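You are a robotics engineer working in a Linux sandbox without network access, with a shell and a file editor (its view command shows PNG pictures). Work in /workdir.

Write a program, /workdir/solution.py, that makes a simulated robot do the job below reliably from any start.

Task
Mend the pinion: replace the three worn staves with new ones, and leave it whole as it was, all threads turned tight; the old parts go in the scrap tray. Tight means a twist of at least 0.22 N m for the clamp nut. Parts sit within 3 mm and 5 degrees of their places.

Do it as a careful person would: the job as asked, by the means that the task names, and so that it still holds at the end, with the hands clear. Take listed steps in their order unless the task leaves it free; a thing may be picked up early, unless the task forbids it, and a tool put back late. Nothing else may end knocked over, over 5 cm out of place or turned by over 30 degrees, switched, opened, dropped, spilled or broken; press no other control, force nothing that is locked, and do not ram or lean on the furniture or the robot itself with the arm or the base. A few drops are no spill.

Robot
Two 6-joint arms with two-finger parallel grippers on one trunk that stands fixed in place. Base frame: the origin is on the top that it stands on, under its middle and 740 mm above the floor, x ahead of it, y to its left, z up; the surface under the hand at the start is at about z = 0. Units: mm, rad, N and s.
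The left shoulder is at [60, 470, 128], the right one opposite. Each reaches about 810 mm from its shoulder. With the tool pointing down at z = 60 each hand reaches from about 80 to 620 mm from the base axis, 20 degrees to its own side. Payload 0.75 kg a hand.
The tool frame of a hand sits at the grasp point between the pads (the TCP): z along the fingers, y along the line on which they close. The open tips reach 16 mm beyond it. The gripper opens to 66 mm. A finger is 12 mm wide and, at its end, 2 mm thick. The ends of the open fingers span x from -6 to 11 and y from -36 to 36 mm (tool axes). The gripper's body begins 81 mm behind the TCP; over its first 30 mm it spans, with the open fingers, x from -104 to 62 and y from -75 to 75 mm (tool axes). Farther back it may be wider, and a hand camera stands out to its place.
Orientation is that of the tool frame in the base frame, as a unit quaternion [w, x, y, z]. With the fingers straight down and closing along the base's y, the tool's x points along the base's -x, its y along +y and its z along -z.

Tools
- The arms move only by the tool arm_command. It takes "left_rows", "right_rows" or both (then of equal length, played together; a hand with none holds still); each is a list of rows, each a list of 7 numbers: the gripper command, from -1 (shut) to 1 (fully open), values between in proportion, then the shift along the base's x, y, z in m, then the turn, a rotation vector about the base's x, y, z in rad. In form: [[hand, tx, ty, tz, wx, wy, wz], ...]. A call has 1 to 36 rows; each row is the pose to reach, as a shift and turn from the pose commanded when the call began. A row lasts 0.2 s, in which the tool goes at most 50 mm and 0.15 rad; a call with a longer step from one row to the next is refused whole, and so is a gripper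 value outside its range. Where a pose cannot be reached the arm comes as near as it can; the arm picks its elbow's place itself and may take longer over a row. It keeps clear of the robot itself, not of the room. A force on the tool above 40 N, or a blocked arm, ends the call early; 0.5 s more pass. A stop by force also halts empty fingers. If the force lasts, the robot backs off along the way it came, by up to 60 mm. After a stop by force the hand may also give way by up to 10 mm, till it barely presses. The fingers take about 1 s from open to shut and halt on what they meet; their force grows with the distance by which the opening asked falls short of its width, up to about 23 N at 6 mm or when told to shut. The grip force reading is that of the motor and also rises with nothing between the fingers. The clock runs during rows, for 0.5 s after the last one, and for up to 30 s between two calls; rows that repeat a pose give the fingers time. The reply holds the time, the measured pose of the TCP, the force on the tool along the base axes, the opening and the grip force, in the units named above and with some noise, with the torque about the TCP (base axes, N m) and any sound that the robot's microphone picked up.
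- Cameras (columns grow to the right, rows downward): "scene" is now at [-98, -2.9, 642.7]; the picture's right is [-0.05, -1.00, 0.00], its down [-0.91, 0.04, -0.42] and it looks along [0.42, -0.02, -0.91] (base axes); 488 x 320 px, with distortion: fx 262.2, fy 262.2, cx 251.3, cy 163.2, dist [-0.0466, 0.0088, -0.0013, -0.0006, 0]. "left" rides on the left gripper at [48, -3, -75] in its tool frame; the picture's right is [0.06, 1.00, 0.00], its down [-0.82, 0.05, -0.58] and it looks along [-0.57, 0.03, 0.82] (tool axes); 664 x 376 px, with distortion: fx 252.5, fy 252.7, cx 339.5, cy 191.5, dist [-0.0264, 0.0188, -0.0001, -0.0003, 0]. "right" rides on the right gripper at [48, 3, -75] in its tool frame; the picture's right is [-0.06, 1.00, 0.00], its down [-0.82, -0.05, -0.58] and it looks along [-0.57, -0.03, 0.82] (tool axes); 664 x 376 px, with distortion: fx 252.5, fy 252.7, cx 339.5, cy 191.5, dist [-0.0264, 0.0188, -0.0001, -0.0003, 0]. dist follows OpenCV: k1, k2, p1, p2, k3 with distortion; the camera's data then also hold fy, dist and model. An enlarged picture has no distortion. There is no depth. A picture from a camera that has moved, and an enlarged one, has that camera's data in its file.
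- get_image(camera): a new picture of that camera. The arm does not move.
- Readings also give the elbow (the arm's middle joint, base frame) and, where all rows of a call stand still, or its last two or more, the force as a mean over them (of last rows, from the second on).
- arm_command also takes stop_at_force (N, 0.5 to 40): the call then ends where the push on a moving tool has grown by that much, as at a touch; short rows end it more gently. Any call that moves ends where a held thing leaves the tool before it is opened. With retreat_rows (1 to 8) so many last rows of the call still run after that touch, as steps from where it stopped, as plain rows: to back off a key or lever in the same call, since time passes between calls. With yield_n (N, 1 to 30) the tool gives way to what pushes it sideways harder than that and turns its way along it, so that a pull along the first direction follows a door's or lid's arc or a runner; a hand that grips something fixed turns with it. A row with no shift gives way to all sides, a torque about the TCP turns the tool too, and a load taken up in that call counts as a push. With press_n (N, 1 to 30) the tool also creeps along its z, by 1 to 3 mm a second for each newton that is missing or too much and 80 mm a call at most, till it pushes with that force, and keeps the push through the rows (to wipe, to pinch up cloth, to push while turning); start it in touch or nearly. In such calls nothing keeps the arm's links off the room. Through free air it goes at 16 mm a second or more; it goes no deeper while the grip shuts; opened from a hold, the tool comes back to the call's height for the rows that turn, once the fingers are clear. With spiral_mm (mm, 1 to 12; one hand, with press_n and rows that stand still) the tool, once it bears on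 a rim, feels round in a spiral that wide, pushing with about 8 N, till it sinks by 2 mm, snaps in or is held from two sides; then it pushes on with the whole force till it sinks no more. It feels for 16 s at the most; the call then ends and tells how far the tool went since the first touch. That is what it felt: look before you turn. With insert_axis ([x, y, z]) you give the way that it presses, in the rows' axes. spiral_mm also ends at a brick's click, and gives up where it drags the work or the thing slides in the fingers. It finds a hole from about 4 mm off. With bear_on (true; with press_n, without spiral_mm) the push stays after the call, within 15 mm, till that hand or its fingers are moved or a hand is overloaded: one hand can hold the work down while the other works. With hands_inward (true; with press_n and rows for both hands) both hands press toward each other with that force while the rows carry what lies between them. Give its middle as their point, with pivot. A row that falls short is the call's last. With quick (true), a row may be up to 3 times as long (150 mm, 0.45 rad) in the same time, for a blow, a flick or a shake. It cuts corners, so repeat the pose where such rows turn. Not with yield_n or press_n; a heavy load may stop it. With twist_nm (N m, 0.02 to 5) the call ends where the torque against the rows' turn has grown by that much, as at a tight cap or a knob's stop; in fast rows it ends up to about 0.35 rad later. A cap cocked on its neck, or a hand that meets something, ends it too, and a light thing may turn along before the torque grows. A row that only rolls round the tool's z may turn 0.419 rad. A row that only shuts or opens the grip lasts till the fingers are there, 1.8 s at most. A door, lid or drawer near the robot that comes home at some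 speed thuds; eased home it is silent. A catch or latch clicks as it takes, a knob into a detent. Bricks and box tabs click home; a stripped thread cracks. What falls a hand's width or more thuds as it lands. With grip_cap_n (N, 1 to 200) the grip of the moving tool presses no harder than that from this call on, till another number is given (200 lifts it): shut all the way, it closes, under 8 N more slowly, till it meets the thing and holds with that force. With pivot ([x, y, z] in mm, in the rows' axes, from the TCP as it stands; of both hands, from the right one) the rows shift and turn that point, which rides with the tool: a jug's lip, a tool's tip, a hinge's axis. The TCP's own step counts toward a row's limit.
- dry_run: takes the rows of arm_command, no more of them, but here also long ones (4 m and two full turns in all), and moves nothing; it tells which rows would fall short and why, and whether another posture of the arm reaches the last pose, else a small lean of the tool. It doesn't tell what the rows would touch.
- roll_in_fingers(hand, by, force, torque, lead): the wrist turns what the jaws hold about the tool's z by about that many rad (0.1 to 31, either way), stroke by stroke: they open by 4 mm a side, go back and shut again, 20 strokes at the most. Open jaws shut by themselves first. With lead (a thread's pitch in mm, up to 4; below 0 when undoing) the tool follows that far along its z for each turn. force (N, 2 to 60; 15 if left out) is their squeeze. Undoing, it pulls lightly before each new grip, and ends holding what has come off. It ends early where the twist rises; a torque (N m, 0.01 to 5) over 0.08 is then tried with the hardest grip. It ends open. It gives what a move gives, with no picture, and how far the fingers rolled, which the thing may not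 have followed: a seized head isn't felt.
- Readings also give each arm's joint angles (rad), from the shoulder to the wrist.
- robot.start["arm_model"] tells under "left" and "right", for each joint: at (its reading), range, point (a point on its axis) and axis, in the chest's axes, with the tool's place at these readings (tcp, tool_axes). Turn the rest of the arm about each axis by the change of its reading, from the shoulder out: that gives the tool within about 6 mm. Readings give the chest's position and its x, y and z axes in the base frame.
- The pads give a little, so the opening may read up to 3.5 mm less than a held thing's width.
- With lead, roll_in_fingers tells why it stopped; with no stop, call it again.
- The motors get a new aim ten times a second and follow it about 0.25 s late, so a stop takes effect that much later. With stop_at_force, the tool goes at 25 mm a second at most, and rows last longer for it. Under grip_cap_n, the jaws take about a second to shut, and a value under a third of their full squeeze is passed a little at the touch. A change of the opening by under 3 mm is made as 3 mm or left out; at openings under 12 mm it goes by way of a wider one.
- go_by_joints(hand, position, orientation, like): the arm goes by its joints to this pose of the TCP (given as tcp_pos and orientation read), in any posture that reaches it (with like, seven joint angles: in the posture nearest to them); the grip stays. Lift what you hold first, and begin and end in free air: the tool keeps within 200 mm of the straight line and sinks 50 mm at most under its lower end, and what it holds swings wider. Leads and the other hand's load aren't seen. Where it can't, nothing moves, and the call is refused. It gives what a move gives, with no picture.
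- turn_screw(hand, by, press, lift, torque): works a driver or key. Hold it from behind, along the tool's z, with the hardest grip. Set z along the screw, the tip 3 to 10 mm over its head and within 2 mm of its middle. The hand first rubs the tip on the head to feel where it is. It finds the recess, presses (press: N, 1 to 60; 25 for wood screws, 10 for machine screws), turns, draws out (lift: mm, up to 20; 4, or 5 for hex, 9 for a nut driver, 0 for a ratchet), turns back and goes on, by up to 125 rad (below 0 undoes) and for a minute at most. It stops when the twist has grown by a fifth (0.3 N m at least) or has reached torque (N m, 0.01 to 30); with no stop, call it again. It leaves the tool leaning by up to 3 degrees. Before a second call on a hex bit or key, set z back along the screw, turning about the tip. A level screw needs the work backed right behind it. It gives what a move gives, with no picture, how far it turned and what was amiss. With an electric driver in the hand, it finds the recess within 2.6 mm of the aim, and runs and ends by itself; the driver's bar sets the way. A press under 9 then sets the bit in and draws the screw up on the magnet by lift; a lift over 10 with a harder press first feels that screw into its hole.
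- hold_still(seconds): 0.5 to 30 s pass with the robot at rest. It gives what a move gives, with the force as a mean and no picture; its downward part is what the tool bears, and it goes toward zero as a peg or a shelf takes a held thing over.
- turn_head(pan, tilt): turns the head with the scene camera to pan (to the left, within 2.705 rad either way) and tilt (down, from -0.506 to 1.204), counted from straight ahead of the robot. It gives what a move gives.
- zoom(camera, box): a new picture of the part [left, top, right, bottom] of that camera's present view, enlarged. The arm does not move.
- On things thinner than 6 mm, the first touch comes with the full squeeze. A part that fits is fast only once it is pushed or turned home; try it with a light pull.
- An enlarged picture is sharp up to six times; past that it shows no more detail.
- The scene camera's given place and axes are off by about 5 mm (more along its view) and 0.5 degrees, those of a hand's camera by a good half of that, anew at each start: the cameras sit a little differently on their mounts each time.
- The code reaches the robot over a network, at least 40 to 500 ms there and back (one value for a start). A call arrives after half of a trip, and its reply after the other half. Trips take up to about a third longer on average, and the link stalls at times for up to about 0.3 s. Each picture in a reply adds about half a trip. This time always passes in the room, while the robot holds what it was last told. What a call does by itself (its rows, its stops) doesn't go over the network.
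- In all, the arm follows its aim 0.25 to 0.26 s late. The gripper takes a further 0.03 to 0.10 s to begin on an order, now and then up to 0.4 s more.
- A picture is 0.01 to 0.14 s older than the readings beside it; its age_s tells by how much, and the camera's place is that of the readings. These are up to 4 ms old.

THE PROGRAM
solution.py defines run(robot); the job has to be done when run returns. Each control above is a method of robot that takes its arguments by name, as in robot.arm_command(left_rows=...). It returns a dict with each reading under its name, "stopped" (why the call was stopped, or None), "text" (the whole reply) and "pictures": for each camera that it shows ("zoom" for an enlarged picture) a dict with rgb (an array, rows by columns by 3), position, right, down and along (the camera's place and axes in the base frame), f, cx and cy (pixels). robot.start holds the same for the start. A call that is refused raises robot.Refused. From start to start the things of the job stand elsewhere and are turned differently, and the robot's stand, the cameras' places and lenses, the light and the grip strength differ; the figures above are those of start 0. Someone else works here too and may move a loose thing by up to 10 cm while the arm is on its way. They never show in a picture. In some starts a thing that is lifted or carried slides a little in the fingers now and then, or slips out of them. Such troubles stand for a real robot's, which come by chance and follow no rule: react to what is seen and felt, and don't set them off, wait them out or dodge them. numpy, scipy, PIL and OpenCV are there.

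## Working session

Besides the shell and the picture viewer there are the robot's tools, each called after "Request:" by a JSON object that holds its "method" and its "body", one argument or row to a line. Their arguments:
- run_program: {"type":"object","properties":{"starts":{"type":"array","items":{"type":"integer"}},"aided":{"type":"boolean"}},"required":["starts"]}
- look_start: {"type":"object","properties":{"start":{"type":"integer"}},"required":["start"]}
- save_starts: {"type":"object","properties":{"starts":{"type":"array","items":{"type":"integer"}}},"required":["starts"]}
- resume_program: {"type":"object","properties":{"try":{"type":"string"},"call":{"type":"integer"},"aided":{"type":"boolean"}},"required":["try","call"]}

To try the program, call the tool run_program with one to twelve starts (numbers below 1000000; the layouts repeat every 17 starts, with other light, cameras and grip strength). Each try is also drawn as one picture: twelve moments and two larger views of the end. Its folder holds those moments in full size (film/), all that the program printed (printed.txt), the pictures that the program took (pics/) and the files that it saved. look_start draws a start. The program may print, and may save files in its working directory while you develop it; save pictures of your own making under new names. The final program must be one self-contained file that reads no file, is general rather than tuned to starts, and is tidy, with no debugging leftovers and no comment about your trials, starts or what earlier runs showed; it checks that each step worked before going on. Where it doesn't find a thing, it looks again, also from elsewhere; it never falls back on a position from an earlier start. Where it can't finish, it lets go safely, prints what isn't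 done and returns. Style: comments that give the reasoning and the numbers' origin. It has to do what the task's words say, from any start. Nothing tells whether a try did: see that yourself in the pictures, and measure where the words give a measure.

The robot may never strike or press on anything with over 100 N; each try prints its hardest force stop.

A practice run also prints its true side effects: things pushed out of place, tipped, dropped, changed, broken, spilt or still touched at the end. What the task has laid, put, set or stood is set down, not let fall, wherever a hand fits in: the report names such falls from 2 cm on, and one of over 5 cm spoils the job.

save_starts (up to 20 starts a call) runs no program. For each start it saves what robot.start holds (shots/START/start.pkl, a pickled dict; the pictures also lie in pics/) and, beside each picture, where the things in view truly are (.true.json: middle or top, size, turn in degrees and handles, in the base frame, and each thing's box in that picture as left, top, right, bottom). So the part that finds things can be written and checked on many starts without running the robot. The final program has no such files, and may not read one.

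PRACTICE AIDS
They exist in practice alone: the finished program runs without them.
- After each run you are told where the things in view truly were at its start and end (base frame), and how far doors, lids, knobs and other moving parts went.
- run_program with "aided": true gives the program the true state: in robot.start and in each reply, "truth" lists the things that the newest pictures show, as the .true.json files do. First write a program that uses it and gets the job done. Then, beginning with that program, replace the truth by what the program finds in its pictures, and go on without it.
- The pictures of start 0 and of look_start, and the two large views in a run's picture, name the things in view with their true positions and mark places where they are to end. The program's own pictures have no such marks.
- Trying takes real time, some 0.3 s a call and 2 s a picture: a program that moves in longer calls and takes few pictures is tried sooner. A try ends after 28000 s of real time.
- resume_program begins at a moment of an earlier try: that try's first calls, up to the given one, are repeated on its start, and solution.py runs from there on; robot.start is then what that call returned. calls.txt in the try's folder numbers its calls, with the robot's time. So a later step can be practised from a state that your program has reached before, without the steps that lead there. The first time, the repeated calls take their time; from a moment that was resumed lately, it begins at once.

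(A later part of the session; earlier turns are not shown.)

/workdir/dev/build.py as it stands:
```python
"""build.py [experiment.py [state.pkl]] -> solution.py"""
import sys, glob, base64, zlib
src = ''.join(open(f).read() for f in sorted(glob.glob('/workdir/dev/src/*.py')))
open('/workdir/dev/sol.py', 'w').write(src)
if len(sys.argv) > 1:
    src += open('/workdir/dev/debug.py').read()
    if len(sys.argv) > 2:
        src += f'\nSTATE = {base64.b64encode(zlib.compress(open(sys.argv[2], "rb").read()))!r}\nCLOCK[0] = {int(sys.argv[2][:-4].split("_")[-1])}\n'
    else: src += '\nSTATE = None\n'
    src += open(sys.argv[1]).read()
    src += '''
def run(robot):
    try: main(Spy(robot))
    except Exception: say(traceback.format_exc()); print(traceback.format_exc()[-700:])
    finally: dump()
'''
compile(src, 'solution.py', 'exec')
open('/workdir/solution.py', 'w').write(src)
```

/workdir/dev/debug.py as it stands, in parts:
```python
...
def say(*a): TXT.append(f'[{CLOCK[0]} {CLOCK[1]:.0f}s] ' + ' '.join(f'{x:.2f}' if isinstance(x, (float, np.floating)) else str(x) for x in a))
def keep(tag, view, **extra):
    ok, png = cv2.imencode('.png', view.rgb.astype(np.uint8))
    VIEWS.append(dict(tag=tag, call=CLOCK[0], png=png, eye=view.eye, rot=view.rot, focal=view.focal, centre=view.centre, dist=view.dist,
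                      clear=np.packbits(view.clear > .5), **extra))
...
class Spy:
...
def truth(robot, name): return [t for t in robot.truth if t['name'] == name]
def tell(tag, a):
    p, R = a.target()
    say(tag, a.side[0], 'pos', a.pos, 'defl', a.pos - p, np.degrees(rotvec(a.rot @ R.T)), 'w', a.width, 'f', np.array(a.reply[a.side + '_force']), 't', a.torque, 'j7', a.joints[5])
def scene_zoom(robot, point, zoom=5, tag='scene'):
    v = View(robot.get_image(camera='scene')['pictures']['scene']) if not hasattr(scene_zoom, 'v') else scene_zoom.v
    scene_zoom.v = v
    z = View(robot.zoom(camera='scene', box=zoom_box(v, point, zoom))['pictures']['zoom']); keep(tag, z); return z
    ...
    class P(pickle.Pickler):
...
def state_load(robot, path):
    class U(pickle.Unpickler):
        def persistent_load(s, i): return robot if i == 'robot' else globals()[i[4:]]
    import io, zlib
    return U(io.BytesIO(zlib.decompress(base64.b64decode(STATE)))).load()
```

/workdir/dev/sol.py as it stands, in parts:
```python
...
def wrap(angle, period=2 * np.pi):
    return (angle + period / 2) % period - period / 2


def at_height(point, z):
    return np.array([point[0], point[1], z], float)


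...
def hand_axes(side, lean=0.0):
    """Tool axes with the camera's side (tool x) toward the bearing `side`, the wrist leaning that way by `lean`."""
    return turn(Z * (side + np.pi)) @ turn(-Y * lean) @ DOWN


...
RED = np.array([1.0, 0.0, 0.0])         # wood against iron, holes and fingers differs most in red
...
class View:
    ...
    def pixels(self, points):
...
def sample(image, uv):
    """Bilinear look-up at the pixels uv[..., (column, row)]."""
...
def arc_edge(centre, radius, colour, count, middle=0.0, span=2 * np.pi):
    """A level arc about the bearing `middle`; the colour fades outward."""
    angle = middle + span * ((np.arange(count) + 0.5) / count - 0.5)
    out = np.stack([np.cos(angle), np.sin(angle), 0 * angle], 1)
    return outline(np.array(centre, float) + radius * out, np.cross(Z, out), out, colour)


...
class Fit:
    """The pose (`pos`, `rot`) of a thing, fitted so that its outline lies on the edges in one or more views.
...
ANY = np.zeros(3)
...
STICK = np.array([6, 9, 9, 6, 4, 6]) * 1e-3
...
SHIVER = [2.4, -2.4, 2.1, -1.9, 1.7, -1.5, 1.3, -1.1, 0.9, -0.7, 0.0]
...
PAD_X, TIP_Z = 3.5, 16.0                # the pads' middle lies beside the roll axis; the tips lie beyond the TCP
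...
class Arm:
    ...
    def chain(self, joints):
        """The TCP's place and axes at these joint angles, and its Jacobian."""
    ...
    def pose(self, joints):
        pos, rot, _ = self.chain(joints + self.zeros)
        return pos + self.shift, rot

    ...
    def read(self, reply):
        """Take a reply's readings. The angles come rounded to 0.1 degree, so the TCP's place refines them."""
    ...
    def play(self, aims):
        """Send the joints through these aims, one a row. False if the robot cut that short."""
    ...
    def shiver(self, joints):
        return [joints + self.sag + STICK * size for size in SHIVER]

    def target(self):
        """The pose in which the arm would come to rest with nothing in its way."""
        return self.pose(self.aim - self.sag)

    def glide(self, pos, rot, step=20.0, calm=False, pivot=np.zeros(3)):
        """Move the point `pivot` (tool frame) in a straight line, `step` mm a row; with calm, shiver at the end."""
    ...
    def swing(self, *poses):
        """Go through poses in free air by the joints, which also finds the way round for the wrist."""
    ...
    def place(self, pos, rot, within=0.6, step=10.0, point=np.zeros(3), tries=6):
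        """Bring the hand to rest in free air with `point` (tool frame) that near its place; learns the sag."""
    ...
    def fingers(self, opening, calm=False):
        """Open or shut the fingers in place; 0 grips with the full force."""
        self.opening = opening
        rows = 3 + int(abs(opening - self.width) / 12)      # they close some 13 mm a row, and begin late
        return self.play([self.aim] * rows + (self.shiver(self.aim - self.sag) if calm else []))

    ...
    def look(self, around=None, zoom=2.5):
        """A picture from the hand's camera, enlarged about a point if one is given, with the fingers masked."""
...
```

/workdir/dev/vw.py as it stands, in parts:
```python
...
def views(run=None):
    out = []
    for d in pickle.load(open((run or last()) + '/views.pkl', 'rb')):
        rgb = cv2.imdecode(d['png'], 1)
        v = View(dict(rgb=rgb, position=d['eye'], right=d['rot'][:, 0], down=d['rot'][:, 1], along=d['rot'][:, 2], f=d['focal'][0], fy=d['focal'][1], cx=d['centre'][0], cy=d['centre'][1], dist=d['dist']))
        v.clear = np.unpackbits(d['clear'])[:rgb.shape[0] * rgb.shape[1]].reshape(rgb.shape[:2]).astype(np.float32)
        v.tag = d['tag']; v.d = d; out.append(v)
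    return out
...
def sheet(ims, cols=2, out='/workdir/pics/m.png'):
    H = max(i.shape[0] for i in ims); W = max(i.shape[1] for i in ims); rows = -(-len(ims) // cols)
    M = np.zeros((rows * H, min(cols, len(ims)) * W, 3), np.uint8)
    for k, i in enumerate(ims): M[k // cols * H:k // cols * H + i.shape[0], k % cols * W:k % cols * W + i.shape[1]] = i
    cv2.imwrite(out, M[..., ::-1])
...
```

```bash
cd /workdir && cat $(ls -d runs/* | tail -1)/say.txt | cut -c1-150 | sed 's/ w 53.20//'
```

```text
[194 418s] above [3, 0] l pos [198.29  39.76 192.99] defl [ 0.12 -0.1  -0.  ] [-0.03  0.01 -0.04] f [ 2.  -5.6  1.1] t [0.07 0.   0.  ] j7 1.2
[195 423s]   down l pos [195.86  39.79 186.48] defl [-2.14 -0.21  3.48] [-0.29  0.04 -0.12] f [ 0.4 -2.5  2.3] t [0.11 0.02 0.07] j7 1.30
[197 423s] nut [195.0, 40.0, 176.0] -86.00 3 [162.0, 190.0]
[204 444s] above [2, 0] l pos [198.06  40.75 194.72] defl [0.42 0.3  0.69] [ 0.01 -0.06 -0.02] f [ 0.4  1.9 -2.3] t [-0.03 -0.04 -0.03] j7 1.3
[205 449s]   down l pos [196.9   39.85 186.58] defl [-0.1  -0.15  3.58] [-0.55 -0.    0.09] f [0.3 0.4 1.2] t [ 0.06  0.06 -0.04] j7 1.30
[206 449s] nut [194.0, 40.0, 176.0] -88.00 4 [162.0, 190.0]
[213 470s] above [1.2, 0] l pos [196.1   40.58 194.09] defl [-0.04  0.23  0.44] [ 0.05 -0.02  0.05] f [-0.3  1.9 -1.4] t [-0.04 -0.06  0.04] j
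[214 474s]   down l pos [197.07  39.68 185.41] defl [ 0.87 -0.32  2.41] [-0.38 -0.25 -0.09] f [ 0.6 -5.   3.2] t [ 0.39  0.07 -0.02] j7 1.30
[215 474s] nut [195.0, 40.0, 175.0] -89.00 0 [162.0, 187.0]
[222 495s] above [0, 2] l pos [195.13  41.36 194.59] defl [ 0.05 -0.25  0.64] [-0.14  0.02 -0.06] f [ 1.5 -4.5  1.2] t [ 0.04  0.05 -0.01] j7 
[223 500s]   down l pos [196.48  39.95 185.97] defl [ 1.48 -2.05  2.97] [-0.82 -0.4   0.01] f [ 1.2 -4.5 -2.2] t [ 0.12 -0.06  0.02] j7 1.30
[224 500s] nut [195.0, 40.0, 175.0] -89.00 0 [162.0, 187.0]
[231 521s] above [0, -2] l pos [195.32  39.19 194.9 ] defl [0.13 0.48 0.76] [ 0.03 -0.03 -0.01] f [-1.2  3.7 -3.1] t [ 0.02 -0.03 -0.02] j7 1.
[232 526s]   down l pos [196.14  39.64 185.66] defl [1.14 1.64 2.66] [-0.13 -0.12  0.1 ] f [-0.4  1.9  3.3] t [ 0.3  -0.08 -0.02] j7 1.30
[233 526s] nut [195.0, 40.0, 175.0] -89.00 0 [162.0, 187.0]
[236 534s] above [-2, 0] l pos [193.11  40.24 193.05] defl [0.04 0.09 0.02] [ 0.05 -0.03  0.01] f [-0.3  2.1 -2.4] t [-0.07  0.02 -0.01] j7 1.
[237 539s]   down l pos [195.22  39.91 188.05] defl [ 2.22 -0.09  5.05] [-0.78 -0.49  0.2 ] f [-0.3  3.6 -2.7] t [-0.03 -0.13 -0.04] j7 1.31
[238 539s] nut [195.0, 40.0, 175.0] -89.00 0 [162.0, 187.0]
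[245 560s] above [0, 0] l pos [195.22  41.16 192.72] defl [ 0.09  0.47 -0.11] [ 0.13 -0.01  0.01] f [ 0.5  0.1 -2. ] t [ 0.08 -0.01 -0.02] j7 
[246 565s]   down l pos [195.44  39.94 188.42] defl [ 0.44 -0.06  5.42] [-0.67 -0.28  0.14] f [ 1.6 -1.5  1.8] t [ 0.17 -0.05  0.03] j7 1.31
[247 565s] nut [195.0, 40.0, 175.0] -89.00 0 [162.0, 187.0]
[253 573s] turned l pos [195.9   39.74 188.88] defl [ 0.94 -0.35  2.47] [-0.74 -0.05  0.28] f [-0.6  2.7 -3.8] t [-0.12 -0.07  0.13] j7 -1.84
[253 573s] [0.07 0.02 0.09 0.13]
[254 577s] pulled l pos [195.73  39.61 189.22] defl [ 0.76 -0.48 -3.19] [-0.1   0.11  0.01] f [ 1.5 -2.6 -6.7] t [ 0.04  0.04 -0.08] j7 -1.84
[258 583s] nut [195.0, 40.0, 175.0] 91.00 0 [162.0, 187.0]
[267 599s] turned l pos [196.86  39.82 184.86] defl [ 1.89 -0.27  1.21] [-0.47  0.03  0.58] f [ 1.6 -3.3 -0.2] t [0.09 0.12 0.08] j7 -1.83
[267 599s] [0.1  0.06 0.09 0.08]
[268 603s] pulled l pos [196.8   39.59 185.11] defl [ 1.83 -0.5  -4.54] [0.12 0.22 0.16] f [ 1.  -2.8 -1.7] t [-0.08  0.02  0.08] j7 -1.84
[272 609s] nut [195.0, 40.0, 174.0] -89.00 0 [161.0, 186.0]
[280 623s] turned l pos [197.34  39.86 184.51] defl [ 2.37 -0.23  1.32] [-0.4  -0.22  0.63] f [ 1.2  0.1 -0.2] t [ 0.04 -0.06  0.08] j7 -1.83
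[280 623s] [0.1  0.14 0.11 0.08]
[281 627s] pulled l pos [197.24  39.84 184.82] defl [ 2.27 -0.25 -4.37] [ 0.16 -0.04  0.1 ] f [ 1.3 -3.5  0.3] t [-0.01  0.03  0.11] j7 -1.84
[285 633s] nut [195.0, 40.0, 173.0] 91.00 0 [160.0, 185.0]
[293 646s] turned l pos [196.53  39.94 182.91] defl [ 1.56 -0.15  1.58] [-0.59  0.15  0.56] f [-0.7  2.3  0. ] t [ 0.06 -0.03  0.09] j7 -1.83
[293 646s] [0.09 0.05 0.12 0.09]
[296 651s] nut [195.0, 40.0, 172.0] -88.00 0 [159.0, 184.0]
[305 668s] turned l pos [197.    39.79 180.22] defl [ 2.04 -0.3   1.17] [-0.37  0.05  0.42] f [-1.3  0.2 -0.4] t [ 0.18 -0.09  0.1 ] j7 -1.84
[305 668s] [0.12 0.11 0.12 0.1 ]
[308 673s] nut [195.0, 40.0, 171.0] 92.00 0 [159.0, 184.0]
[317 689s] turned l pos [195.8   39.71 183.13] defl [ 0.84 -0.38  1.17] [-0.26  0.06  0.43] f [ 0.6 -1.1 -0.3] t [0.04 0.06 0.08] j7 -1.83
[317 689s] [0.08 0.12 0.08 0.08]
[320 694s] nut [195.0, 40.0, 170.0] -88.00 0 [158.0, 183.0]
[328 707s] turned l pos [195.95  39.88 181.5 ] defl [ 0.99 -0.21  1.29] [-0.52  0.11  0.46] f [-0.3  0.3  0. ] t [0.   0.06 0.09] j7 -1.83
[328 707s] [0.09 0.11 0.09 0.09]
[331 712s] nut [195.0, 40.0, 169.0] 93.00 0 [157.0, 182.0]
[340 729s] turned l pos [198.07  39.93 180.85] defl [ 3.1  -0.16  1.34] [-0.53 -0.01  0.32] f [ 0.   1.9 -0.7] t [ 0.13 -0.08  0.07] j7 -1.84
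[340 729s] [0.11 0.09 0.11 0.07]
[343 733s] nut [195.0, 40.0, 168.0] -88.00 0 [156.0, 181.0]
[352 750s] turned l pos [196.46  39.83 178.47] defl [ 1.49 -0.26  1.33] [-0.5  -0.01  0.23] f [ 1.6 -4.   1.8] t [0.19 0.1  0.07] j7 -1.84
[352 750s] [0.05 0.12 0.13 0.07]
[355 755s] nut [195.0, 40.0, 168.0] 92.00 0 [155.0, 180.0]
[364 771s] turned l pos [197.    39.95 177.12] defl [ 2.04 -0.14  0.91] [-0.51  0.01  0.31] f [-0.4  2.6  0.8] t [-0.1  -0.08  0.11] j7 -1.84
[364 771s] [0.09 0.09 0.13 0.11]
[367 776s] nut [195.0, 40.0, 167.0] -87.00 0 [154.0, 179.0]
[376 793s] turned l pos [197.14  39.86 177.01] defl [ 2.17 -0.23  1.09] [-0.56 -0.01  0.61] f [ 1.7 -3.5 -0.2] t [0.24 0.08 0.1 ] j7 -1.83
[376 793s] [0.1  0.08 0.1  0.1 ]
[379 798s] nut [195.0, 40.0, 166.0] 93.00 0 [153.0, 178.0]
[382 806s] CHECKPOINT nearly
[388 814s] turned l pos [195.46  39.8  175.83] defl [ 0.49 -0.29  0.95] [-0.27  0.26  0.44] f [ 0.9 -1.4  1.3] t [-0.08  0.19  0.1 ] j7 -1.83
[388 814s] [0.1  0.08 0.11 0.1 ]
[391 819s] nut [195.0, 40.0, 165.0] -87.00 0 [152.0, 177.0]
[399 834s] STOPPED arm_command stopped in row 4 (left hand): the held thing left the tool; the commanded pose is now the measured one
[399 834s] TEXT arm_command ['stopped in row 4 (left hand): the held thing left the tool; the commanded pose is now the measured one']
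[400 836s] STOPPED arm_command stopped in row 3 (left hand): the held thing left the tool; the commanded pose is now the measured one
[400 836s] TEXT arm_command ['stopped in row 3 (left hand): the held thing left the tool; the commanded pose is now the measured one']
[400 836s] turned l pos [204.01  37.49 179.3 ] defl [0. 0. 0.] [0. 0. 0.] w 7.60 f [ 1.7 -5.9  3.1] t [ 0.11  0.01 -0.31] j7 -1.63
[400 836s] [ 0.13  0.36 -0.17 -0.31]
[403 842s] nut [195.0, 40.0, 165.0] -111.00 0 [152.0, 177.0]
[409 854s] STOPPED arm_command stopped in row 4 (left hand): the held thing left the tool; the commanded pose is now the measured one
[409 854s] TEXT arm_command ['stopped in row 4 (left hand): the held thing left the tool; the commanded pose is now the measured one']
[412 859s] turned l pos [193.71  39.23 184.56] defl [-0.37  0.68  1.66] [1.53 0.48 0.14] w 0.00 f [-0.5  1.8  0.2] t [0.05 0.08 0.03] j7 -1.83
[412 859s] [0.05 0.07 0.03 0.03]
[415 865s] nut [195.0, 40.0, 164.0] -179.00 0 [152.0, 177.0]
[421 878s] STOPPED arm_command stopped in row 4 (left hand): the held thing left the tool; the commanded pose is now the measured one
[421 878s] TEXT arm_command ['stopped in row 4 (left hand): the held thing left the tool; the commanded pose is now the measured one']
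[424 882s] turned l pos [192.75  40.68 182.03] defl [-1.17  0.68  0.76] [0.35 1.26 0.13] w 0.00 f [-2.1  3.1 -1.4] t [0.09 0.12 0.08] j7 -1.84
[424 882s] [0.03 0.1  0.12 0.08]
[427 888s] nut [195.0, 40.0, 164.0] -179.00 0 [152.0, 177.0]
[433 901s] STOPPED arm_command stopped in row 4 (left hand): the held thing left the tool; the commanded pose is now the measured one
[433 901s] TEXT arm_command ['stopped in row 4 (left hand): the held thing left the tool; the commanded pose is now the measured one']
[436 905s] turned l pos [192.27  39.33 179.27] defl [-2.37  0.44  0.27] [-0.77  1.39  0.31] w 0.00 f [-1.1  4.6 -1.2] t [-0.11  0.06  0.11] j7 -1.81
[436 905s] [-0.07  0.08  0.08  0.11]
[439 911s] nut [195.0, 40.0, 164.0] -179.00 0 [152.0, 177.0]
[443 921s] nut [195.0, 40.0, 164.0] -179.00 0 [152.0, 177.0]
```

```bash
cd /workdir
cat > dev/x5.py <<'EOF'
def main(robot):
    A, C = state_load(robot, None)
    a = A['left']
    R = hand_axes(np.pi)
    a.place(at_height(C, 230), R, .4, tries=2)
    q = a.aim - a.sag
    rng = np.random.default_rng(0)
    def rep(tag, seq, n=6):
        E = []; P = []
        for i in range(n):
            kick = rng.normal(size=6) * STICK * 2
            a.play([q + a.sag + kick] * 2 + [q + a.sag + STICK * s for s in seq])
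            E.append((a.joints - q) * 1000); P.append(a.pos - a.pose(q)[0])
        say(tag, len(seq), 'mean', np.mean(E, 0), 'sd', np.std(E, 0), 'pos sd', np.std(P, 0))
        if tag == 'shiver': say('\n', np.array(E))
    rep('shiver', SHIVER, 8)
    rep('slow', np.repeat([1.8, -1.6, 1.4, -1.2, 1.0, -.8, .6, -.4], 2).tolist() + [0])
    rep('slow3', np.repeat([1.6, -1.35, 1.1, -.85, .6], 3).tolist() + [0])
    rep('uni', [-2, -2, -1, 0, .7, 1, 1, 1, 0])
    rep('uni-', [2, 2, 1, 0, -.7, -1, -1, -1, 0])
    rep('uni.7', [-2, -2, -1, 0, .5, .7, .7, .7, 0])
    rep('uni1.5', [-2, -2, -1, 0, 1, 1.5, 1.5, 1.5, 0.5])
    rep('fine', [(2.2 - .07 * i) * (-1) ** i for i in range(28)] + [0])
    rep('none', [0, 0, 0])
EOF
python3 dev/build.py dev/x5.py runs/012_start0/state_nutoff_189.pkl
```

```text
(no output)
```

Request:
{"method": "resume_program", "body": {
  "try": "012_start0",
  "call": 189
}}

```text
start 0: the program ran to its end; ended at 606 s after 58 calls; force stops 0; side effects: lp nut is still touched; picture: runs/014_start0/film.png
truly, at the start (base frame, mm): pale stave middle [298.0, 333.0, 54.0], turned -94.0 degrees; pale stave middle [230.0, 75.0, 76.0], turned -90.0 degrees; pale stave middle [294.0, 273.0, 54.0], turned -94.0 degrees; pale stave middle [160.0, 75.0, 76.0], turned -90.0 degrees; pale stave middle [290.0, 213.0, 54.0], turned -94.0 degrees; pale stave middle [160.0, 5.0, 76.0], turned -90.0 degrees; top disc middle [195.0, 40.0, 133.0], turned -90.0 degrees; clamp nut middle [195.0, 40.0, 165.0], turned -90.0 degrees; worn stave middle [145.0, 40.0, 76.0], turned -90.0 degrees; scrap top [234.0, -188.0, 4.0], turned -118.0 degrees; stave rack middle [294.0, 273.0, 8.0], turned -94.0 degrees; lantern leaflet middle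 [459.0, -210.0, 133.0], turned -90.0 degrees; scrap tray middle [234.0, -188.0, 18.0], turned -118.0 degrees
truly, at the end (base frame, mm): pale stave middle [195.0, -10.0, 76.0], turned -90.0 degrees; pale stave middle [298.0, 333.0, 54.0], turned -94.0 degrees; pale stave middle [245.0, 40.0, 76.0], turned -90.0 degrees; pale stave middle [230.0, 75.0, 76.0], turned -90.0 degrees; pale stave middle [294.0, 273.0, 54.0], turned -94.0 degrees; pale stave middle [160.0, 75.0, 76.0], turned -90.0 degrees; pale stave middle [290.0, 213.0, 54.0], turned -94.0 degrees; pale stave middle [160.0, 5.0, 76.0], turned -90.0 degrees; top disc middle [195.0, 40.0, 133.0], turned -90.0 degrees; clamp nut middle [192.0, 43.0, 220.0], turned -91.0 degrees; worn stave middle [230.0, 5.0, 76.0], turned -90.0 degrees; worn stave middle [195.0, 90.0, 76.0], turned -90.0 degrees; worn stave middle [145.0, 40.0, 76.0], turned -90.0 degrees; scrap top [234.0, -188.0, 4.0], turned -118.0 degrees; scrap tray middle [234.0, -188.0, 18.0], turned -118.0 degrees; stave rack middle [294.0, 273.0, 8.0], turned -94.0 degrees
```

```bash
cd /workdir && cat $(ls -d runs/* | tail -1)/say.txt | cut -c1-190
```

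```text
[199 434s] shiver 11 mean [-0.34 -1.46 -1.08  0.66  1.22 -1.22] sd [0.84 1.78 2.68 1.4  2.33 2.44] pos sd [0.44 0.46 0.7 ]
[199 434s] 
 [[ 0.42 -4.83  2.85 -0.58 -0.37  0.03]
 [-0.    0.39  0.27  1.23  2.57  0.03]
 [ 0.16 -2.23 -3.   -0.7  -0.32  2.03]
 [-0.   -1.17 -2.17  1.23 -0.2  -1.97]
 [-1.39 -1.5  -4.23  3.5   0.94 -3.97]
 [-1.68  0.88 -4.06 -0.63  4.87 -3.97]
 [ 0.78 -3.09  2.96  1.58 -2.13  2.03]
 [-1.05 -0.16 -1.28 -0.36  4.41 -3.97]]
[205 461s] slow 17 mean [-0.55 -2.86  0.12 -0.38  0.3  -1.3 ] sd [0.98 1.18 1.6  1.22 1.12 1.49] pos sd [0.63 0.4  0.57]
[211 486s] slow3 16 mean [-1.03 -4.39  0.78  1.7   3.58 -1.8 ] sd [0.87 0.87 1.86 2.16 2.02 2.03] pos sd [0.41 0.7  0.64]
[217 504s] uni 9 mean [ 0.78 -6.59  3.58  2.28  3.5   2.37] sd [0.94 1.02 2.35 1.79 3.19 1.49] pos sd [0.42 0.58 0.65]
[223 521s] uni- 9 mean [-3.06 -1.61 -3.61 -0.32  1.2  -4.47] sd [1.09 1.65 2.65 1.29 2.14 2.06] pos sd [0.6  0.28 0.81]
[229 538s] uni.7 9 mean [-0.01 -7.91  2.2   2.04  2.44  0.53] sd [0.57 0.85 3.21 1.47 2.09 1.61] pos sd [0.36 0.78 0.93]
[235 555s] uni1.5 9 mean [4.08 0.11 7.02 5.27 5.24 5.03] sd [0.99 1.93 2.25 2.4  1.71 1.15] pos sd [0.54 0.57 0.43]
[241 596s] fine 29 mean [-0.69 -2.93 -0.39  0.18  2.8  -0.8 ] sd [0.55 1.37 1.98 1.05 2.48 2.48] pos sd [0.21 0.59 1.11]
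[247 606s] none 3 mean [ 1.63 -4.46  1.11  0.29  4.47 -1.3 ] sd [3.56 4.76 0.93 1.03 2.3  0.94] pos sd [1.74 0.69 2.04]
```

```bash
cd /workdir
cat > dev/x6.py <<'EOF'
def roll(a, by, step=0.3, rise=0.0):
    n = int(np.ceil(abs(by) / step)); j0 = a.aim.copy(); d = np.zeros(6); d[5] = by * np.sign(a.chain(a.aim)[2][5, 5])
    return a.play([j0 + d * (i + 1) / n for i in range(n)] + [j0 + d])
def main(robot):
    A, C = state_load(robot, None)
    a = A['left']
    def nut():
        scene_zoom(robot, C + [0, 0, 165], 6)
        t = truth(robot, 'clamp nut'); return (t[0]['centre'], t[0]['yaw'], t[0]['tilt'], t[0]['foot_top_z']) if t else 0
    roll(a, -np.pi * .8); a.fingers(66); say(nut())
    wing = np.radians(truth(robot, 'clamp nut')[0]['yaw'])
    side = wrap(wing, np.pi) + np.pi if wrap(wing, np.pi) < .8 else wrap(wing, np.pi)
    say('side', np.degrees(side))
    P = np.array([PAD_X, 0, 0])
    R = hand_axes(side); c = at_height(C, 177)
    a.swing((c - R @ P, R)); a.place(c - R @ P, R, .8, tries=3)
    a.fingers(30); tell('fork', a); keep('fork', a.look(C + [0, 0, 165], 2))
    for k in range(60):
        side -= .15 if k < 8 else .06
        R = hand_axes(side)
        a.glide(c - R @ P, R, pivot=P); a.play([a.aim] * 3)
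        say(k, f'side {np.degrees(side):.0f} defl7 {(a.aim[5]-a.joints[5])*1000:.0f} tq {a.torque[2]:.2f} w {a.width}', a.pos - a.target()[0], nut() if k % 3 == 0 else '')
        if k % 9 == 0: keep('fork', a.look(C + [0, 0, 165], 2))
        if abs(a.torque[2]) > 1.5: break
EOF
python3 dev/build.py dev/x6.py runs/013_start0/state_nearly_382.pkl
```

```text
(no output)
```

Request:
{"method": "resume_program", "body": {
  "try": "013_start0",
  "call": 382,
  "aided": true
}}

```text
start 0: the program ran to its end; ended at 941 s after 118 calls; force stops 0; side effects: lp nut is still touched; picture: runs/015_start0/film.png
truly, at the start (base frame, mm): pale stave middle [298.0, 333.0, 54.0], turned -94.0 degrees; pale stave middle [230.0, 75.0, 76.0], turned -90.0 degrees; pale stave middle [294.0, 273.0, 54.0], turned -94.0 degrees; pale stave middle [160.0, 75.0, 76.0], turned -90.0 degrees; pale stave middle [290.0, 213.0, 54.0], turned -94.0 degrees; pale stave middle [160.0, 5.0, 76.0], turned -90.0 degrees; top disc middle [195.0, 40.0, 133.0], turned -90.0 degrees; clamp nut middle [195.0, 40.0, 165.0], turned -90.0 degrees; worn stave middle [145.0, 40.0, 76.0], turned -90.0 degrees; scrap top [234.0, -188.0, 4.0], turned -118.0 degrees; stave rack middle [294.0, 273.0, 8.0], turned -94.0 degrees; lantern leaflet middle [459.0, -210.0, 133.0], turned -90.0 degrees; scrap tray middle [234.0, -188.0, 18.0], turned -118.0 degrees
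truly, at the end (base frame, mm): pale stave middle [195.0, -10.0, 76.0], turned -90.0 degrees; pale stave middle [298.0, 333.0, 54.0], turned -94.0 degrees; pale stave middle [245.0, 40.0, 76.0], turned -90.0 degrees; pale stave middle [230.0, 75.0, 76.0], turned -90.0 degrees; pale stave middle [294.0, 273.0, 54.0], turned -94.0 degrees; pale stave middle [160.0, 75.0, 76.0], turned -90.0 degrees; pale stave middle [290.0, 213.0, 54.0], turned -94.0 degrees; pale stave middle [160.0, 5.0, 76.0], turned -90.0 degrees; top disc middle [195.0, 40.0, 133.0], turned -90.0 degrees; clamp nut middle [195.0, 40.0, 170.0], turned 68.0 degrees; worn stave middle [230.0, 5.0, 76.0], turned -90.0 degrees; worn stave middle [195.0, 90.0, 76.0], turned -90.0 degrees; worn stave middle [145.0, 40.0, 76.0], turned -90.0 degrees; scrap top [234.0, -188.0, 4.0], turned -118.0 degrees; scrap tray middle [234.0, -188.0, 18.0], turned -118.0 degrees; stave rack middle [294.0, 273.0, 8.0], turned -94.0 degrees
Traceback (most recent call last):
  File "solution.py", line 634, in run
    try: main(Spy(robot))
         ~~~~^^^^^^^^^^^^
  File "solution.py", line 628, in main
    a.glide(c - R @ P, R, pivot=P); a.play([a.aim] * 3)
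    ~~~~~~~^^^^^^^^^^^^^^^^^^^^^^^
  File "solution.py", line 456, in glide
    raise Trouble(f'the {self.side} arm cannot reach {np.round(pos)}')
<run_path>.Trouble: the left arm cannot reach [194.  43. 177.]
```

```bash
cd /workdir && cat $(ls -d runs/* | tail -1)/say.txt | cut -c1-150; python3 dev/vw.py - 3 0.7 fork
```

```text
[386 818s] ([195.0, 40.0, 170.0], 126.0, 0, [157.0, 182.0])
[386 818s] side 126.00
[391 834s] fork l pos [197.83  36.83 175.65] defl [ 0.97 -0.53 -0.51] [-0.18 -0.12  0.11] w 32.80 f [ 1.5 -1.7 -0.3] t [0.05 0.04 0.  ] j7 0.36
[395 837s] 0 side 117 defl7 -33 tq 0.09 w 32.8 [ 0.85 -0.18 -0.93] ([195.0, 40.0, 170.0], -107.0, 0, [158.0, 183.0])
[398 840s] 1 side 109 defl7 -28 tq 0.13 w 32.8 [ 0.92 -0.25 -0.84] 
[400 842s] 2 side 100 defl7 -34 tq 0.12 w 32.8 [ 0.78 -0.28 -0.85] 
[403 845s] 3 side 92 defl7 -35 tq 0.13 w 32.8 [ 0.61 -0.27 -0.94] ([195.0, 40.0, 170.0], -133.0, 0, [158.0, 183.0])
[405 847s] 4 side 83 defl7 -34 tq 0.11 w 32.8 [ 0.48 -0.39 -0.93] 
[407 850s] 5 side 74 defl7 -32 tq 0.15 w 32.8 [ 0.48 -0.34 -0.92] 
[410 852s] 6 side 66 defl7 -38 tq 0.10 w 32.8 [ 0.54 -0.26 -0.99] ([195.0, 40.0, 170.0], -158.0, 0, [158.0, 183.0])
[412 855s] 7 side 57 defl7 -37 tq 0.08 w 32.8 [ 0.43 -0.3  -1.07] 
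[414 857s] 8 side 54 defl7 -34 tq 0.11 w 32.8 [ 0.49  0.02 -1.12] 
[417 860s] 9 side 50 defl7 -43 tq 0.12 w 32.8 [ 0.42 -0.09 -1.13] ([195.0, 40.0, 170.0], -174.0, 0, [158.0, 183.0])
[420 862s] 10 side 47 defl7 -38 tq 0.11 w 32.8 [ 0.31  0.02 -1.17] 
[422 865s] 11 side 43 defl7 -43 tq 0.11 w 32.8 [ 0.42 -0.08 -1.24] 
[425 867s] 12 side 40 defl7 -33 tq 0.06 w 32.8 [ 0.47 -0.08 -1.29] ([195.0, 40.0, 170.0], 175.0, 0, [158.0, 183.0])
[427 870s] 13 side 37 defl7 -36 tq 0.12 w 32.8 [ 0.53  0.02 -1.39] 
[429 872s] 14 side 33 defl7 -35 tq 0.09 w 32.8 [ 0.55 -0.07 -1.41] 
[432 874s] 15 side 30 defl7 -35 tq 0.09 w 32.8 [ 0.43  0.06 -1.3 ] ([195.0, 40.0, 170.0], 165.0, 0, [158.0, 183.0])
[434 877s] 16 side 26 defl7 -40 tq 0.11 w 32.8 [ 0.38 -0.02 -1.32] 
[436 879s] 17 side 23 defl7 -33 tq 0.11 w 32.8 [ 0.39  0.21 -1.19] 
[439 881s] 18 side 19 defl7 -36 tq 0.09 w 32.8 [ 0.39  0.14 -1.44] ([195.0, 40.0, 170.0], 155.0, 0, [157.0, 182.0])
[442 884s] 19 side 16 defl7 -32 tq 0.11 w 32.8 [ 0.37  0.16 -1.45] 
[444 886s] 20 side 13 defl7 -37 tq 0.08 w 32.8 [ 0.32  0.17 -1.44] 
[447 888s] 21 side 9 defl7 -32 tq 0.11 w 32.8 [ 0.4   0.12 -1.52] ([195.0, 40.0, 170.0], 144.0, 0, [157.0, 182.0])
[449 891s] 22 side 6 defl7 -28 tq 0.03 w 32.8 [ 0.49  0.11 -1.61] 
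[451 893s] 23 side 2 defl7 -32 tq 0.13 w 32.8 [ 0.49  0.08 -1.62] 
[454 896s] 24 side -1 defl7 -29 tq 0.09 w 32.8 [ 0.42  0.07 -1.49] ([195.0, 40.0, 170.0], 134.0, 0, [157.0, 182.0])
[456 898s] 25 side -5 defl7 -35 tq 0.09 w 32.8 [ 0.39  0.15 -1.43] 
[458 900s] 26 side -8 defl7 -31 tq 0.09 w 32.8 [ 0.35  0.14 -1.42] 
[461 903s] 27 side -12 defl7 -24 tq 0.12 w 32.8 [ 0.44  0.15 -1.5 ] ([195.0, 40.0, 170.0], 124.0, 0, [157.0, 182.0])
[464 905s] 28 side -15 defl7 -26 tq 0.10 w 32.8 [ 0.44  0.29 -1.45] 
[466 908s] 29 side -18 defl7 -25 tq 0.09 w 32.8 [ 0.52  0.21 -1.56] 
[469 910s] 30 side -22 defl7 -25 tq 0.10 w 32.8 [ 0.47  0.25 -1.65] ([195.0, 40.0, 170.0], 113.0, 0, [157.0, 182.0])
[471 912s] 31 side -25 defl7 -27 tq 0.11 w 32.8 [ 0.52  0.33 -1.63] 
[473 915s] 32 side -29 defl7 -26 tq 0.09 w 32.8 [ 0.43  0.24 -1.63] 
[476 917s] 33 side -32 defl7 -23 tq 0.07 w 32.8 [ 0.59  0.26 -1.83] ([195.0, 40.0, 170.0], 103.0, 0, [157.0, 182.0])
[478 920s] 34 side -36 defl7 -23 tq 0.11 w 32.8 [ 0.61  0.3  -1.86] 
[480 922s] 35 side -39 defl7 -22 tq 0.11 w 32.8 [ 0.63  0.47 -1.78] 
[483 924s] 36 side -42 defl7 -21 tq 0.09 w 32.8 [ 0.57  0.42 -1.78] ([195.0, 40.0, 170.0], 93.0, 0, [157.0, 182.0])
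[486 927s] 37 side -46 defl7 -19 tq 0.10 w 32.8 [ 0.59  0.39 -1.71] 
[488 929s] 38 side -49 defl7 -18 tq 0.12 w 32.8 [ 0.52  0.31 -1.71] 
[491 931s] 39 side -53 defl7 -18 tq 0.07 w 32.8 [ 0.7   0.36 -1.63] ([195.0, 40.0, 170.0], 82.0, 0, [157.0, 182.0])
[493 934s] 40 side -56 defl7 -19 tq 0.08 w 32.8 [ 0.6   0.28 -1.63] 
[495 936s] 41 side -60 defl7 -17 tq 0.08 w 32.8 [ 0.86  0.39 -1.74] 
[498 938s] 42 side -63 defl7 -14 tq 0.08 w 32.8 [ 0.75  0.33 -1.74] ([195.0, 40.0, 170.0], 72.0, 0, [157.0, 182.0])
[500 941s] 43 side -67 defl7 -12 tq 0.08 w 32.8 [ 0.78  0.42 -1.67] 
[500 941s] Traceback (most recent call last):
  File "solution.py", line 634, in run
    try: main(Spy(robot))
         ~~~~^^^^^^^^^^^^
  File "solution.py", line 628, in main
    a.glide(c - R @ P, R, pivot=P); a.play([a.aim] * 3)
    ~~~~~~~^^^^^^^^^^^^^^^^^^^^^^^
  File "solution.py", line 456, in glide
    raise Trouble(f'the {self.side} arm cannot reach {np.round(pos)}')
<run_path>.Trouble: the left arm cannot reach [194.  43. 177.]

[('fork', 392), ('fork', 396), ('fork', 418), ('fork', 440), ('fork', 462), ('fork', 484)]
```

View /workdir/pics/m.png

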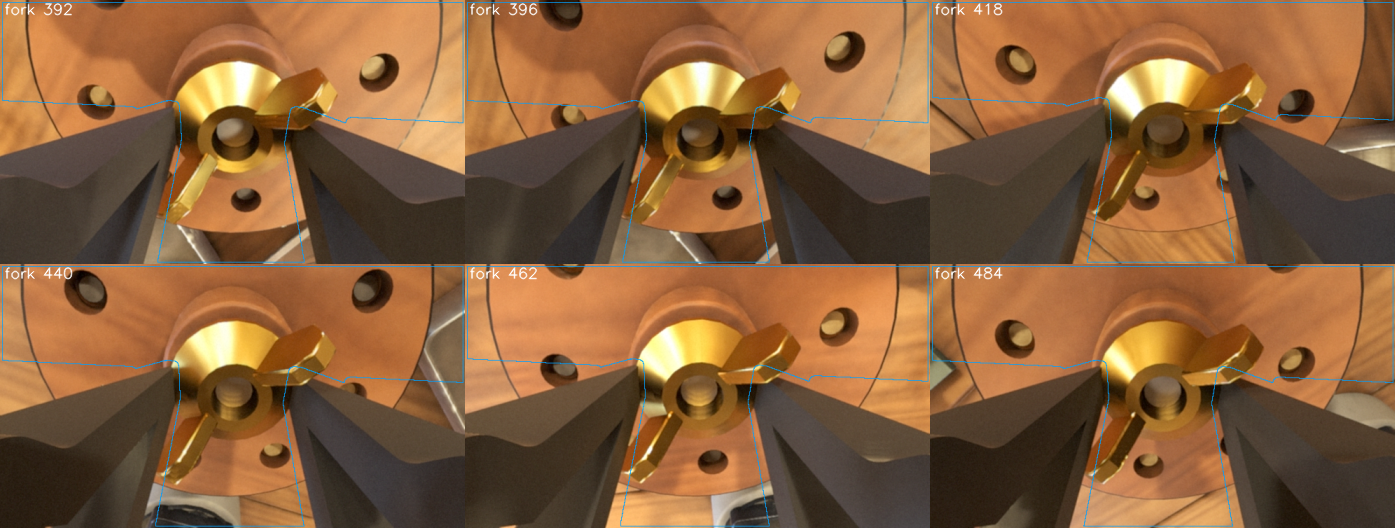

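```bash
cd /workdir
cat > dev/x6.py <<'EOF'
def main(robot):
    A, C = state_load(robot, None)
    a = A['left']; b = A['right']
    b.play(b.shiver(b.aim - b.sag)); j0 = b.joints.copy(); p0 = b.pos.copy(); say('sag', b.sag * 1000)
    r = robot.arm_command(right_rows=[[1, .002 * i, 0, 0, 0, 0, 0] for i in range(1, 20)], stop_at_force=0.5); b.read(r)
    say('after stop', b.pos - p0); j1 = b.joints.copy(); p1 = b.pos.copy()
    b.aim = j1; b.play([b.aim + STICK * s for s in SHIVER]); say('after shiver', b.pos - p1, (b.joints - j1) * 1000)
    def nut():
        scene_zoom(robot, C + [0, 0, 165], 6)
        t = truth(robot, 'clamp nut'); return (t[0]['centre'], t[0]['yaw'], t[0]['tilt'], t[0]['foot_top_z']) if t else 0
    side = np.pi / 2 * 3
    P = np.array([PAD_X, 0, 0])
    R = hand_axes(side); c = at_height(C, 177)
    a.swing((c - R @ P + 30 * Z, R)); a.place(c - R @ P + 15 * Z, R, .8, tries=3); a.glide(c - R @ P, R, 3)
    a.fingers(30); tell('fork', a); keep('fork', a.look(C + [0, 0, 165], 2)); say(nut())
    for k in range(60):
        side -= .15 if k < 4 else .06
        R = hand_axes(side)
        a.glide(c - R @ P, R, pivot=P); a.play([a.aim] * 3)
        say(k, f'side {np.degrees(side):.0f} defl7 {(a.aim[5]-a.joints[5])*1000:.0f} tq {a.torque[2]:.2f} w {a.width}', a.pos - a.target()[0], nut()[1] if k % 2 == 0 else '')
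        if k % 9 == 0: keep('fork', a.look(C + [0, 0, 165], 2))
        if abs(a.torque[2]) > 1.5: break
EOF
python3 dev/build.py dev/x6.py runs/010_start0/state_cal_60.pkl
```

```text
(no output)
```

Request:
{"method": "resume_program", "body": {
  "try": "010_start0",
  "call": 60,
  "aided": true
}}

```text
start 0: the program ran to its end; ended at 216 s after 78 calls; force stops 0; side effects: lp nut is still touched; picture: runs/016_start0/film.png
truly, at the start (base frame, mm): pale stave middle [298.0, 333.0, 54.0], turned -94.0 degrees; pale stave middle [230.0, 75.0, 76.0], turned -90.0 degrees; pale stave middle [294.0, 273.0, 54.0], turned -94.0 degrees; pale stave middle [160.0, 75.0, 76.0], turned -90.0 degrees; pale stave middle [290.0, 213.0, 54.0], turned -94.0 degrees; pale stave middle [160.0, 5.0, 76.0], turned -90.0 degrees; top disc middle [195.0, 40.0, 133.0], turned -90.0 degrees; clamp nut middle [195.0, 40.0, 165.0], turned -90.0 degrees; worn stave middle [145.0, 40.0, 76.0], turned -90.0 degrees; scrap top [234.0, -188.0, 4.0], turned -118.0 degrees; stave rack middle [294.0, 273.0, 8.0], turned -94.0 degrees; lantern leaflet middle [459.0, -210.0, 133.0], turned -90.0 degrees; scrap tray middle [234.0, -188.0, 18.0], turned -118.0 degrees
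truly, at the end (base frame, mm): pale stave middle [195.0, -10.0, 76.0], turned -90.0 degrees; pale stave middle [298.0, 333.0, 54.0], turned -94.0 degrees; pale stave middle [245.0, 40.0, 76.0], turned -90.0 degrees; pale stave middle [230.0, 75.0, 76.0], turned -90.0 degrees; pale stave middle [294.0, 273.0, 54.0], turned -94.0 degrees; pale stave middle [160.0, 75.0, 76.0], turned -90.0 degrees; pale stave middle [290.0, 213.0, 54.0], turned -94.0 degrees; pale stave middle [160.0, 5.0, 76.0], turned -90.0 degrees; top disc middle [195.0, 40.0, 133.0], turned -90.0 degrees; clamp nut middle [195.0, 40.0, 164.0], turned -137.0 degrees; worn stave middle [230.0, 5.0, 76.0], turned -90.0 degrees; worn stave middle [195.0, 90.0, 76.0], turned -90.0 degrees; worn stave middle [145.0, 40.0, 76.0], turned -90.0 degrees; scrap top [234.0, -188.0, 4.0], turned -118.0 degrees; scrap tray middle [234.0, -188.0, 18.0], turned -118.0 degrees; stave rack middle [294.0, 273.0, 8.0], turned -94.0 degrees
```

```bash
cd /workdir && cat $(ls -d runs/* | tail -1)/say.txt | cut -c1-250
```

```text
[61 132s] sag [ -0.92 -13.9  -12.96   4.03   0.3   -2.5 ]
[62 133s] STOPPED arm_command stopped in row 2 (right hand): the force on the tool changed by as much as was asked; the commanded pose now lies on the row's line, as far along as the tool got
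[62 133s] TEXT arm_command ["stopped in row 2 (right hand): the force on the tool changed by as much as was asked; the commanded pose now lies on the row's line, as far along as the tool got"]
[62 133s] after stop [0.22 0.09 0.17]
[63 136s] after shiver [ 0.25 -0.45 -0.19] [-0.7  -0.74  1.29 -1.79 -1.92 -3.  ]
[69 153s] fork l pos [195.07  43.06 177.06] defl [ 0.07 -0.44  0.06] [-0.3  -0.21  0.07] w 30.00 f [ 1.4 -5.2  2.1] t [ 0.1  -0.04 -0.02] j7 2.88
[72 153s] ([195.0, 40.0, 165.0], -90.0, 0, [152.0, 177.0])
[75 156s] 0 side 261 defl7 -3 tq 0.04 w 30.0 [-1.13  0.81  0.43] -90.00
[78 159s] 1 side 253 defl7 -4 tq 0.07 w 30.0 [-1.28  0.1   1.02] 
[81 162s] 2 side 244 defl7 -1 tq 0.08 w 30.0 [-0.63 -0.64  1.87] -90.00
[83 165s] 3 side 236 defl7 -4 tq 0.08 w 30.0 [-1.14  0.27  2.  ] 
[86 167s] 4 side 232 defl7 -3 tq 0.08 w 30.0 [-1.44  0.85  2.19] -90.00
[88 169s] 5 side 229 defl7 -1 tq 0.04 w 30.0 [-1.25 -0.03  2.24] 
[91 172s] 6 side 225 defl7 -7 tq 0.09 w 30.0 [-1.52  0.57  2.44] -90.00
[93 174s] 7 side 222 defl7 -2 tq -0.02 w 30.0 [-1.37  0.43  2.47] 
[96 176s] 8 side 218 defl7 -1 tq 0.05 w 30.0 [-0.7   1.25  2.62] -90.00
[98 179s] 9 side 215 defl7 -7 tq 0.13 w 30.8 [-0.09  0.58  2.63] 
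[102 182s] 10 side 212 defl7 -10 tq 0.23 w 30.8 [-0.03  0.89  2.66] -93.00
[104 184s] 11 side 208 defl7 -9 tq 0.33 w 30.8 [0.   0.84 2.67] 
[107 186s] 12 side 205 defl7 -10 tq 0.40 w 31.2 [0.01 1.2  2.7 ] -99.00
[109 189s] 13 side 201 defl7 -16 tq 0.43 w 31.2 [0.08 1.1  2.71] 
[112 191s] 14 side 198 defl7 -15 tq 0.53 w 31.2 [0.2  1.05 2.8 ] -105.00
[114 194s] 15 side 194 defl7 -21 tq 0.54 w 31.2 [0.21 1.2  2.81] 
[117 196s] 16 side 191 defl7 -23 tq 0.70 w 31.2 [0.18 1.18 2.66] -112.00
[119 198s] 17 side 187 defl7 -29 tq 0.78 w 31.2 [0.24 1.17 2.6 ] 
[122 201s] 18 side 184 defl7 -35 tq 0.89 w 31.4 [0.34 1.1  2.73] -118.00
[125 204s] 19 side 181 defl7 -35 tq 0.98 w 31.4 [0.34 1.36 2.76] 
[128 206s] 20 side 177 defl7 -40 tq 1.11 w 31.6 [0.47 1.36 2.56] -124.00
[130 208s] 21 side 174 defl7 -44 tq 1.22 w 31.6 [0.49 1.39 2.67] 
[133 211s] 22 side 170 defl7 -50 tq 1.35 w 31.6 [0.59 1.25 2.6 ] -130.00
[135 213s] 23 side 167 defl7 -48 tq 1.48 w 31.6 [0.69 1.34 2.69] 
[138 215s] 24 side 163 defl7 -55 tq 1.65 w 31.6 [0.89 1.44 2.62] -137.00
```

```bash
cd /workdir
cat > dev/m1.py <<'EOF'
from vw import *
V = {v.tag + str(v.d['call']): v for v in views('/workdir/runs/011_start0')}
C = np.array([195, 40, 152.])
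ims = []
for k in ('over68', 'down75'):
    v = V[k]
    s = 14; ys = np.arange(-32, 32, 1 / s); zs = np.arange(32, -6, -1 / s)
    P = np.stack(np.broadcast_arrays(2.5, ys[None], zs[:, None]), -1) + C
    im = (255 * (sample(v.rgb, v.pixels(P)) / 255) ** .7).astype(np.uint8).copy()
    for y in range(-30, 31, 5): cv2.line(im, (int((y + 32) * s), 0), (int((y + 32) * s), 999), (0, 255, 255) if y % 10 == 0 else (0, 120, 120), 1)
    for z in range(-5, 31, 5): cv2.line(im, (0, int((32 - z) * s)), (999, int((32 - z) * s)), (0, 255, 255) if z % 10 == 0 else (0, 120, 120), 1)
    ims.append(im)
V = {v.tag + str(v.d['call']): v for v in views('/workdir/runs/010_start0')}
for k in ('nut129', 'nut236'):
    v = V[k]; f = Fit([v], lambda e: (np.vstack([arc_edge([0, 0, 12], 5, RED, 30), arc_edge([0, 0, 12], 9, ANY, 30)]), np.zeros(60, bool)), C, np.eye(3), [3, 3, .01, .001, .001, .001], 3); print(f.pos - C, f.share)
    P = np.stack(np.broadcast_arrays(2.5 * np.sign(v.eye[0] - C[0]), ys[None], zs[:, None]), -1) + f.pos
    im = (255 * (sample(v.rgb, v.pixels(P)) / 255) ** .7).astype(np.uint8).copy()
    for y in range(-30, 31, 5): cv2.line(im, (int((y + 32) * s), 0), (int((y + 32) * s), 999), (0, 255, 255) if y % 10 == 0 else (0, 120, 120), 1)
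    for z in range(-5, 31, 5): cv2.line(im, (0, int((32 - z) * s)), (999, int((32 - z) * s)), (0, 255, 255) if z % 10 == 0 else (0, 120, 120), 1)
    ims.append(im)
sheet(ims, 2)
EOF
cd dev && python3 m1.py
```

```text
[ 0.7  -0.25  0.  ] 0.5833333333333334
[-1.92  1.65 -0.  ] 0.18333333333333332
```

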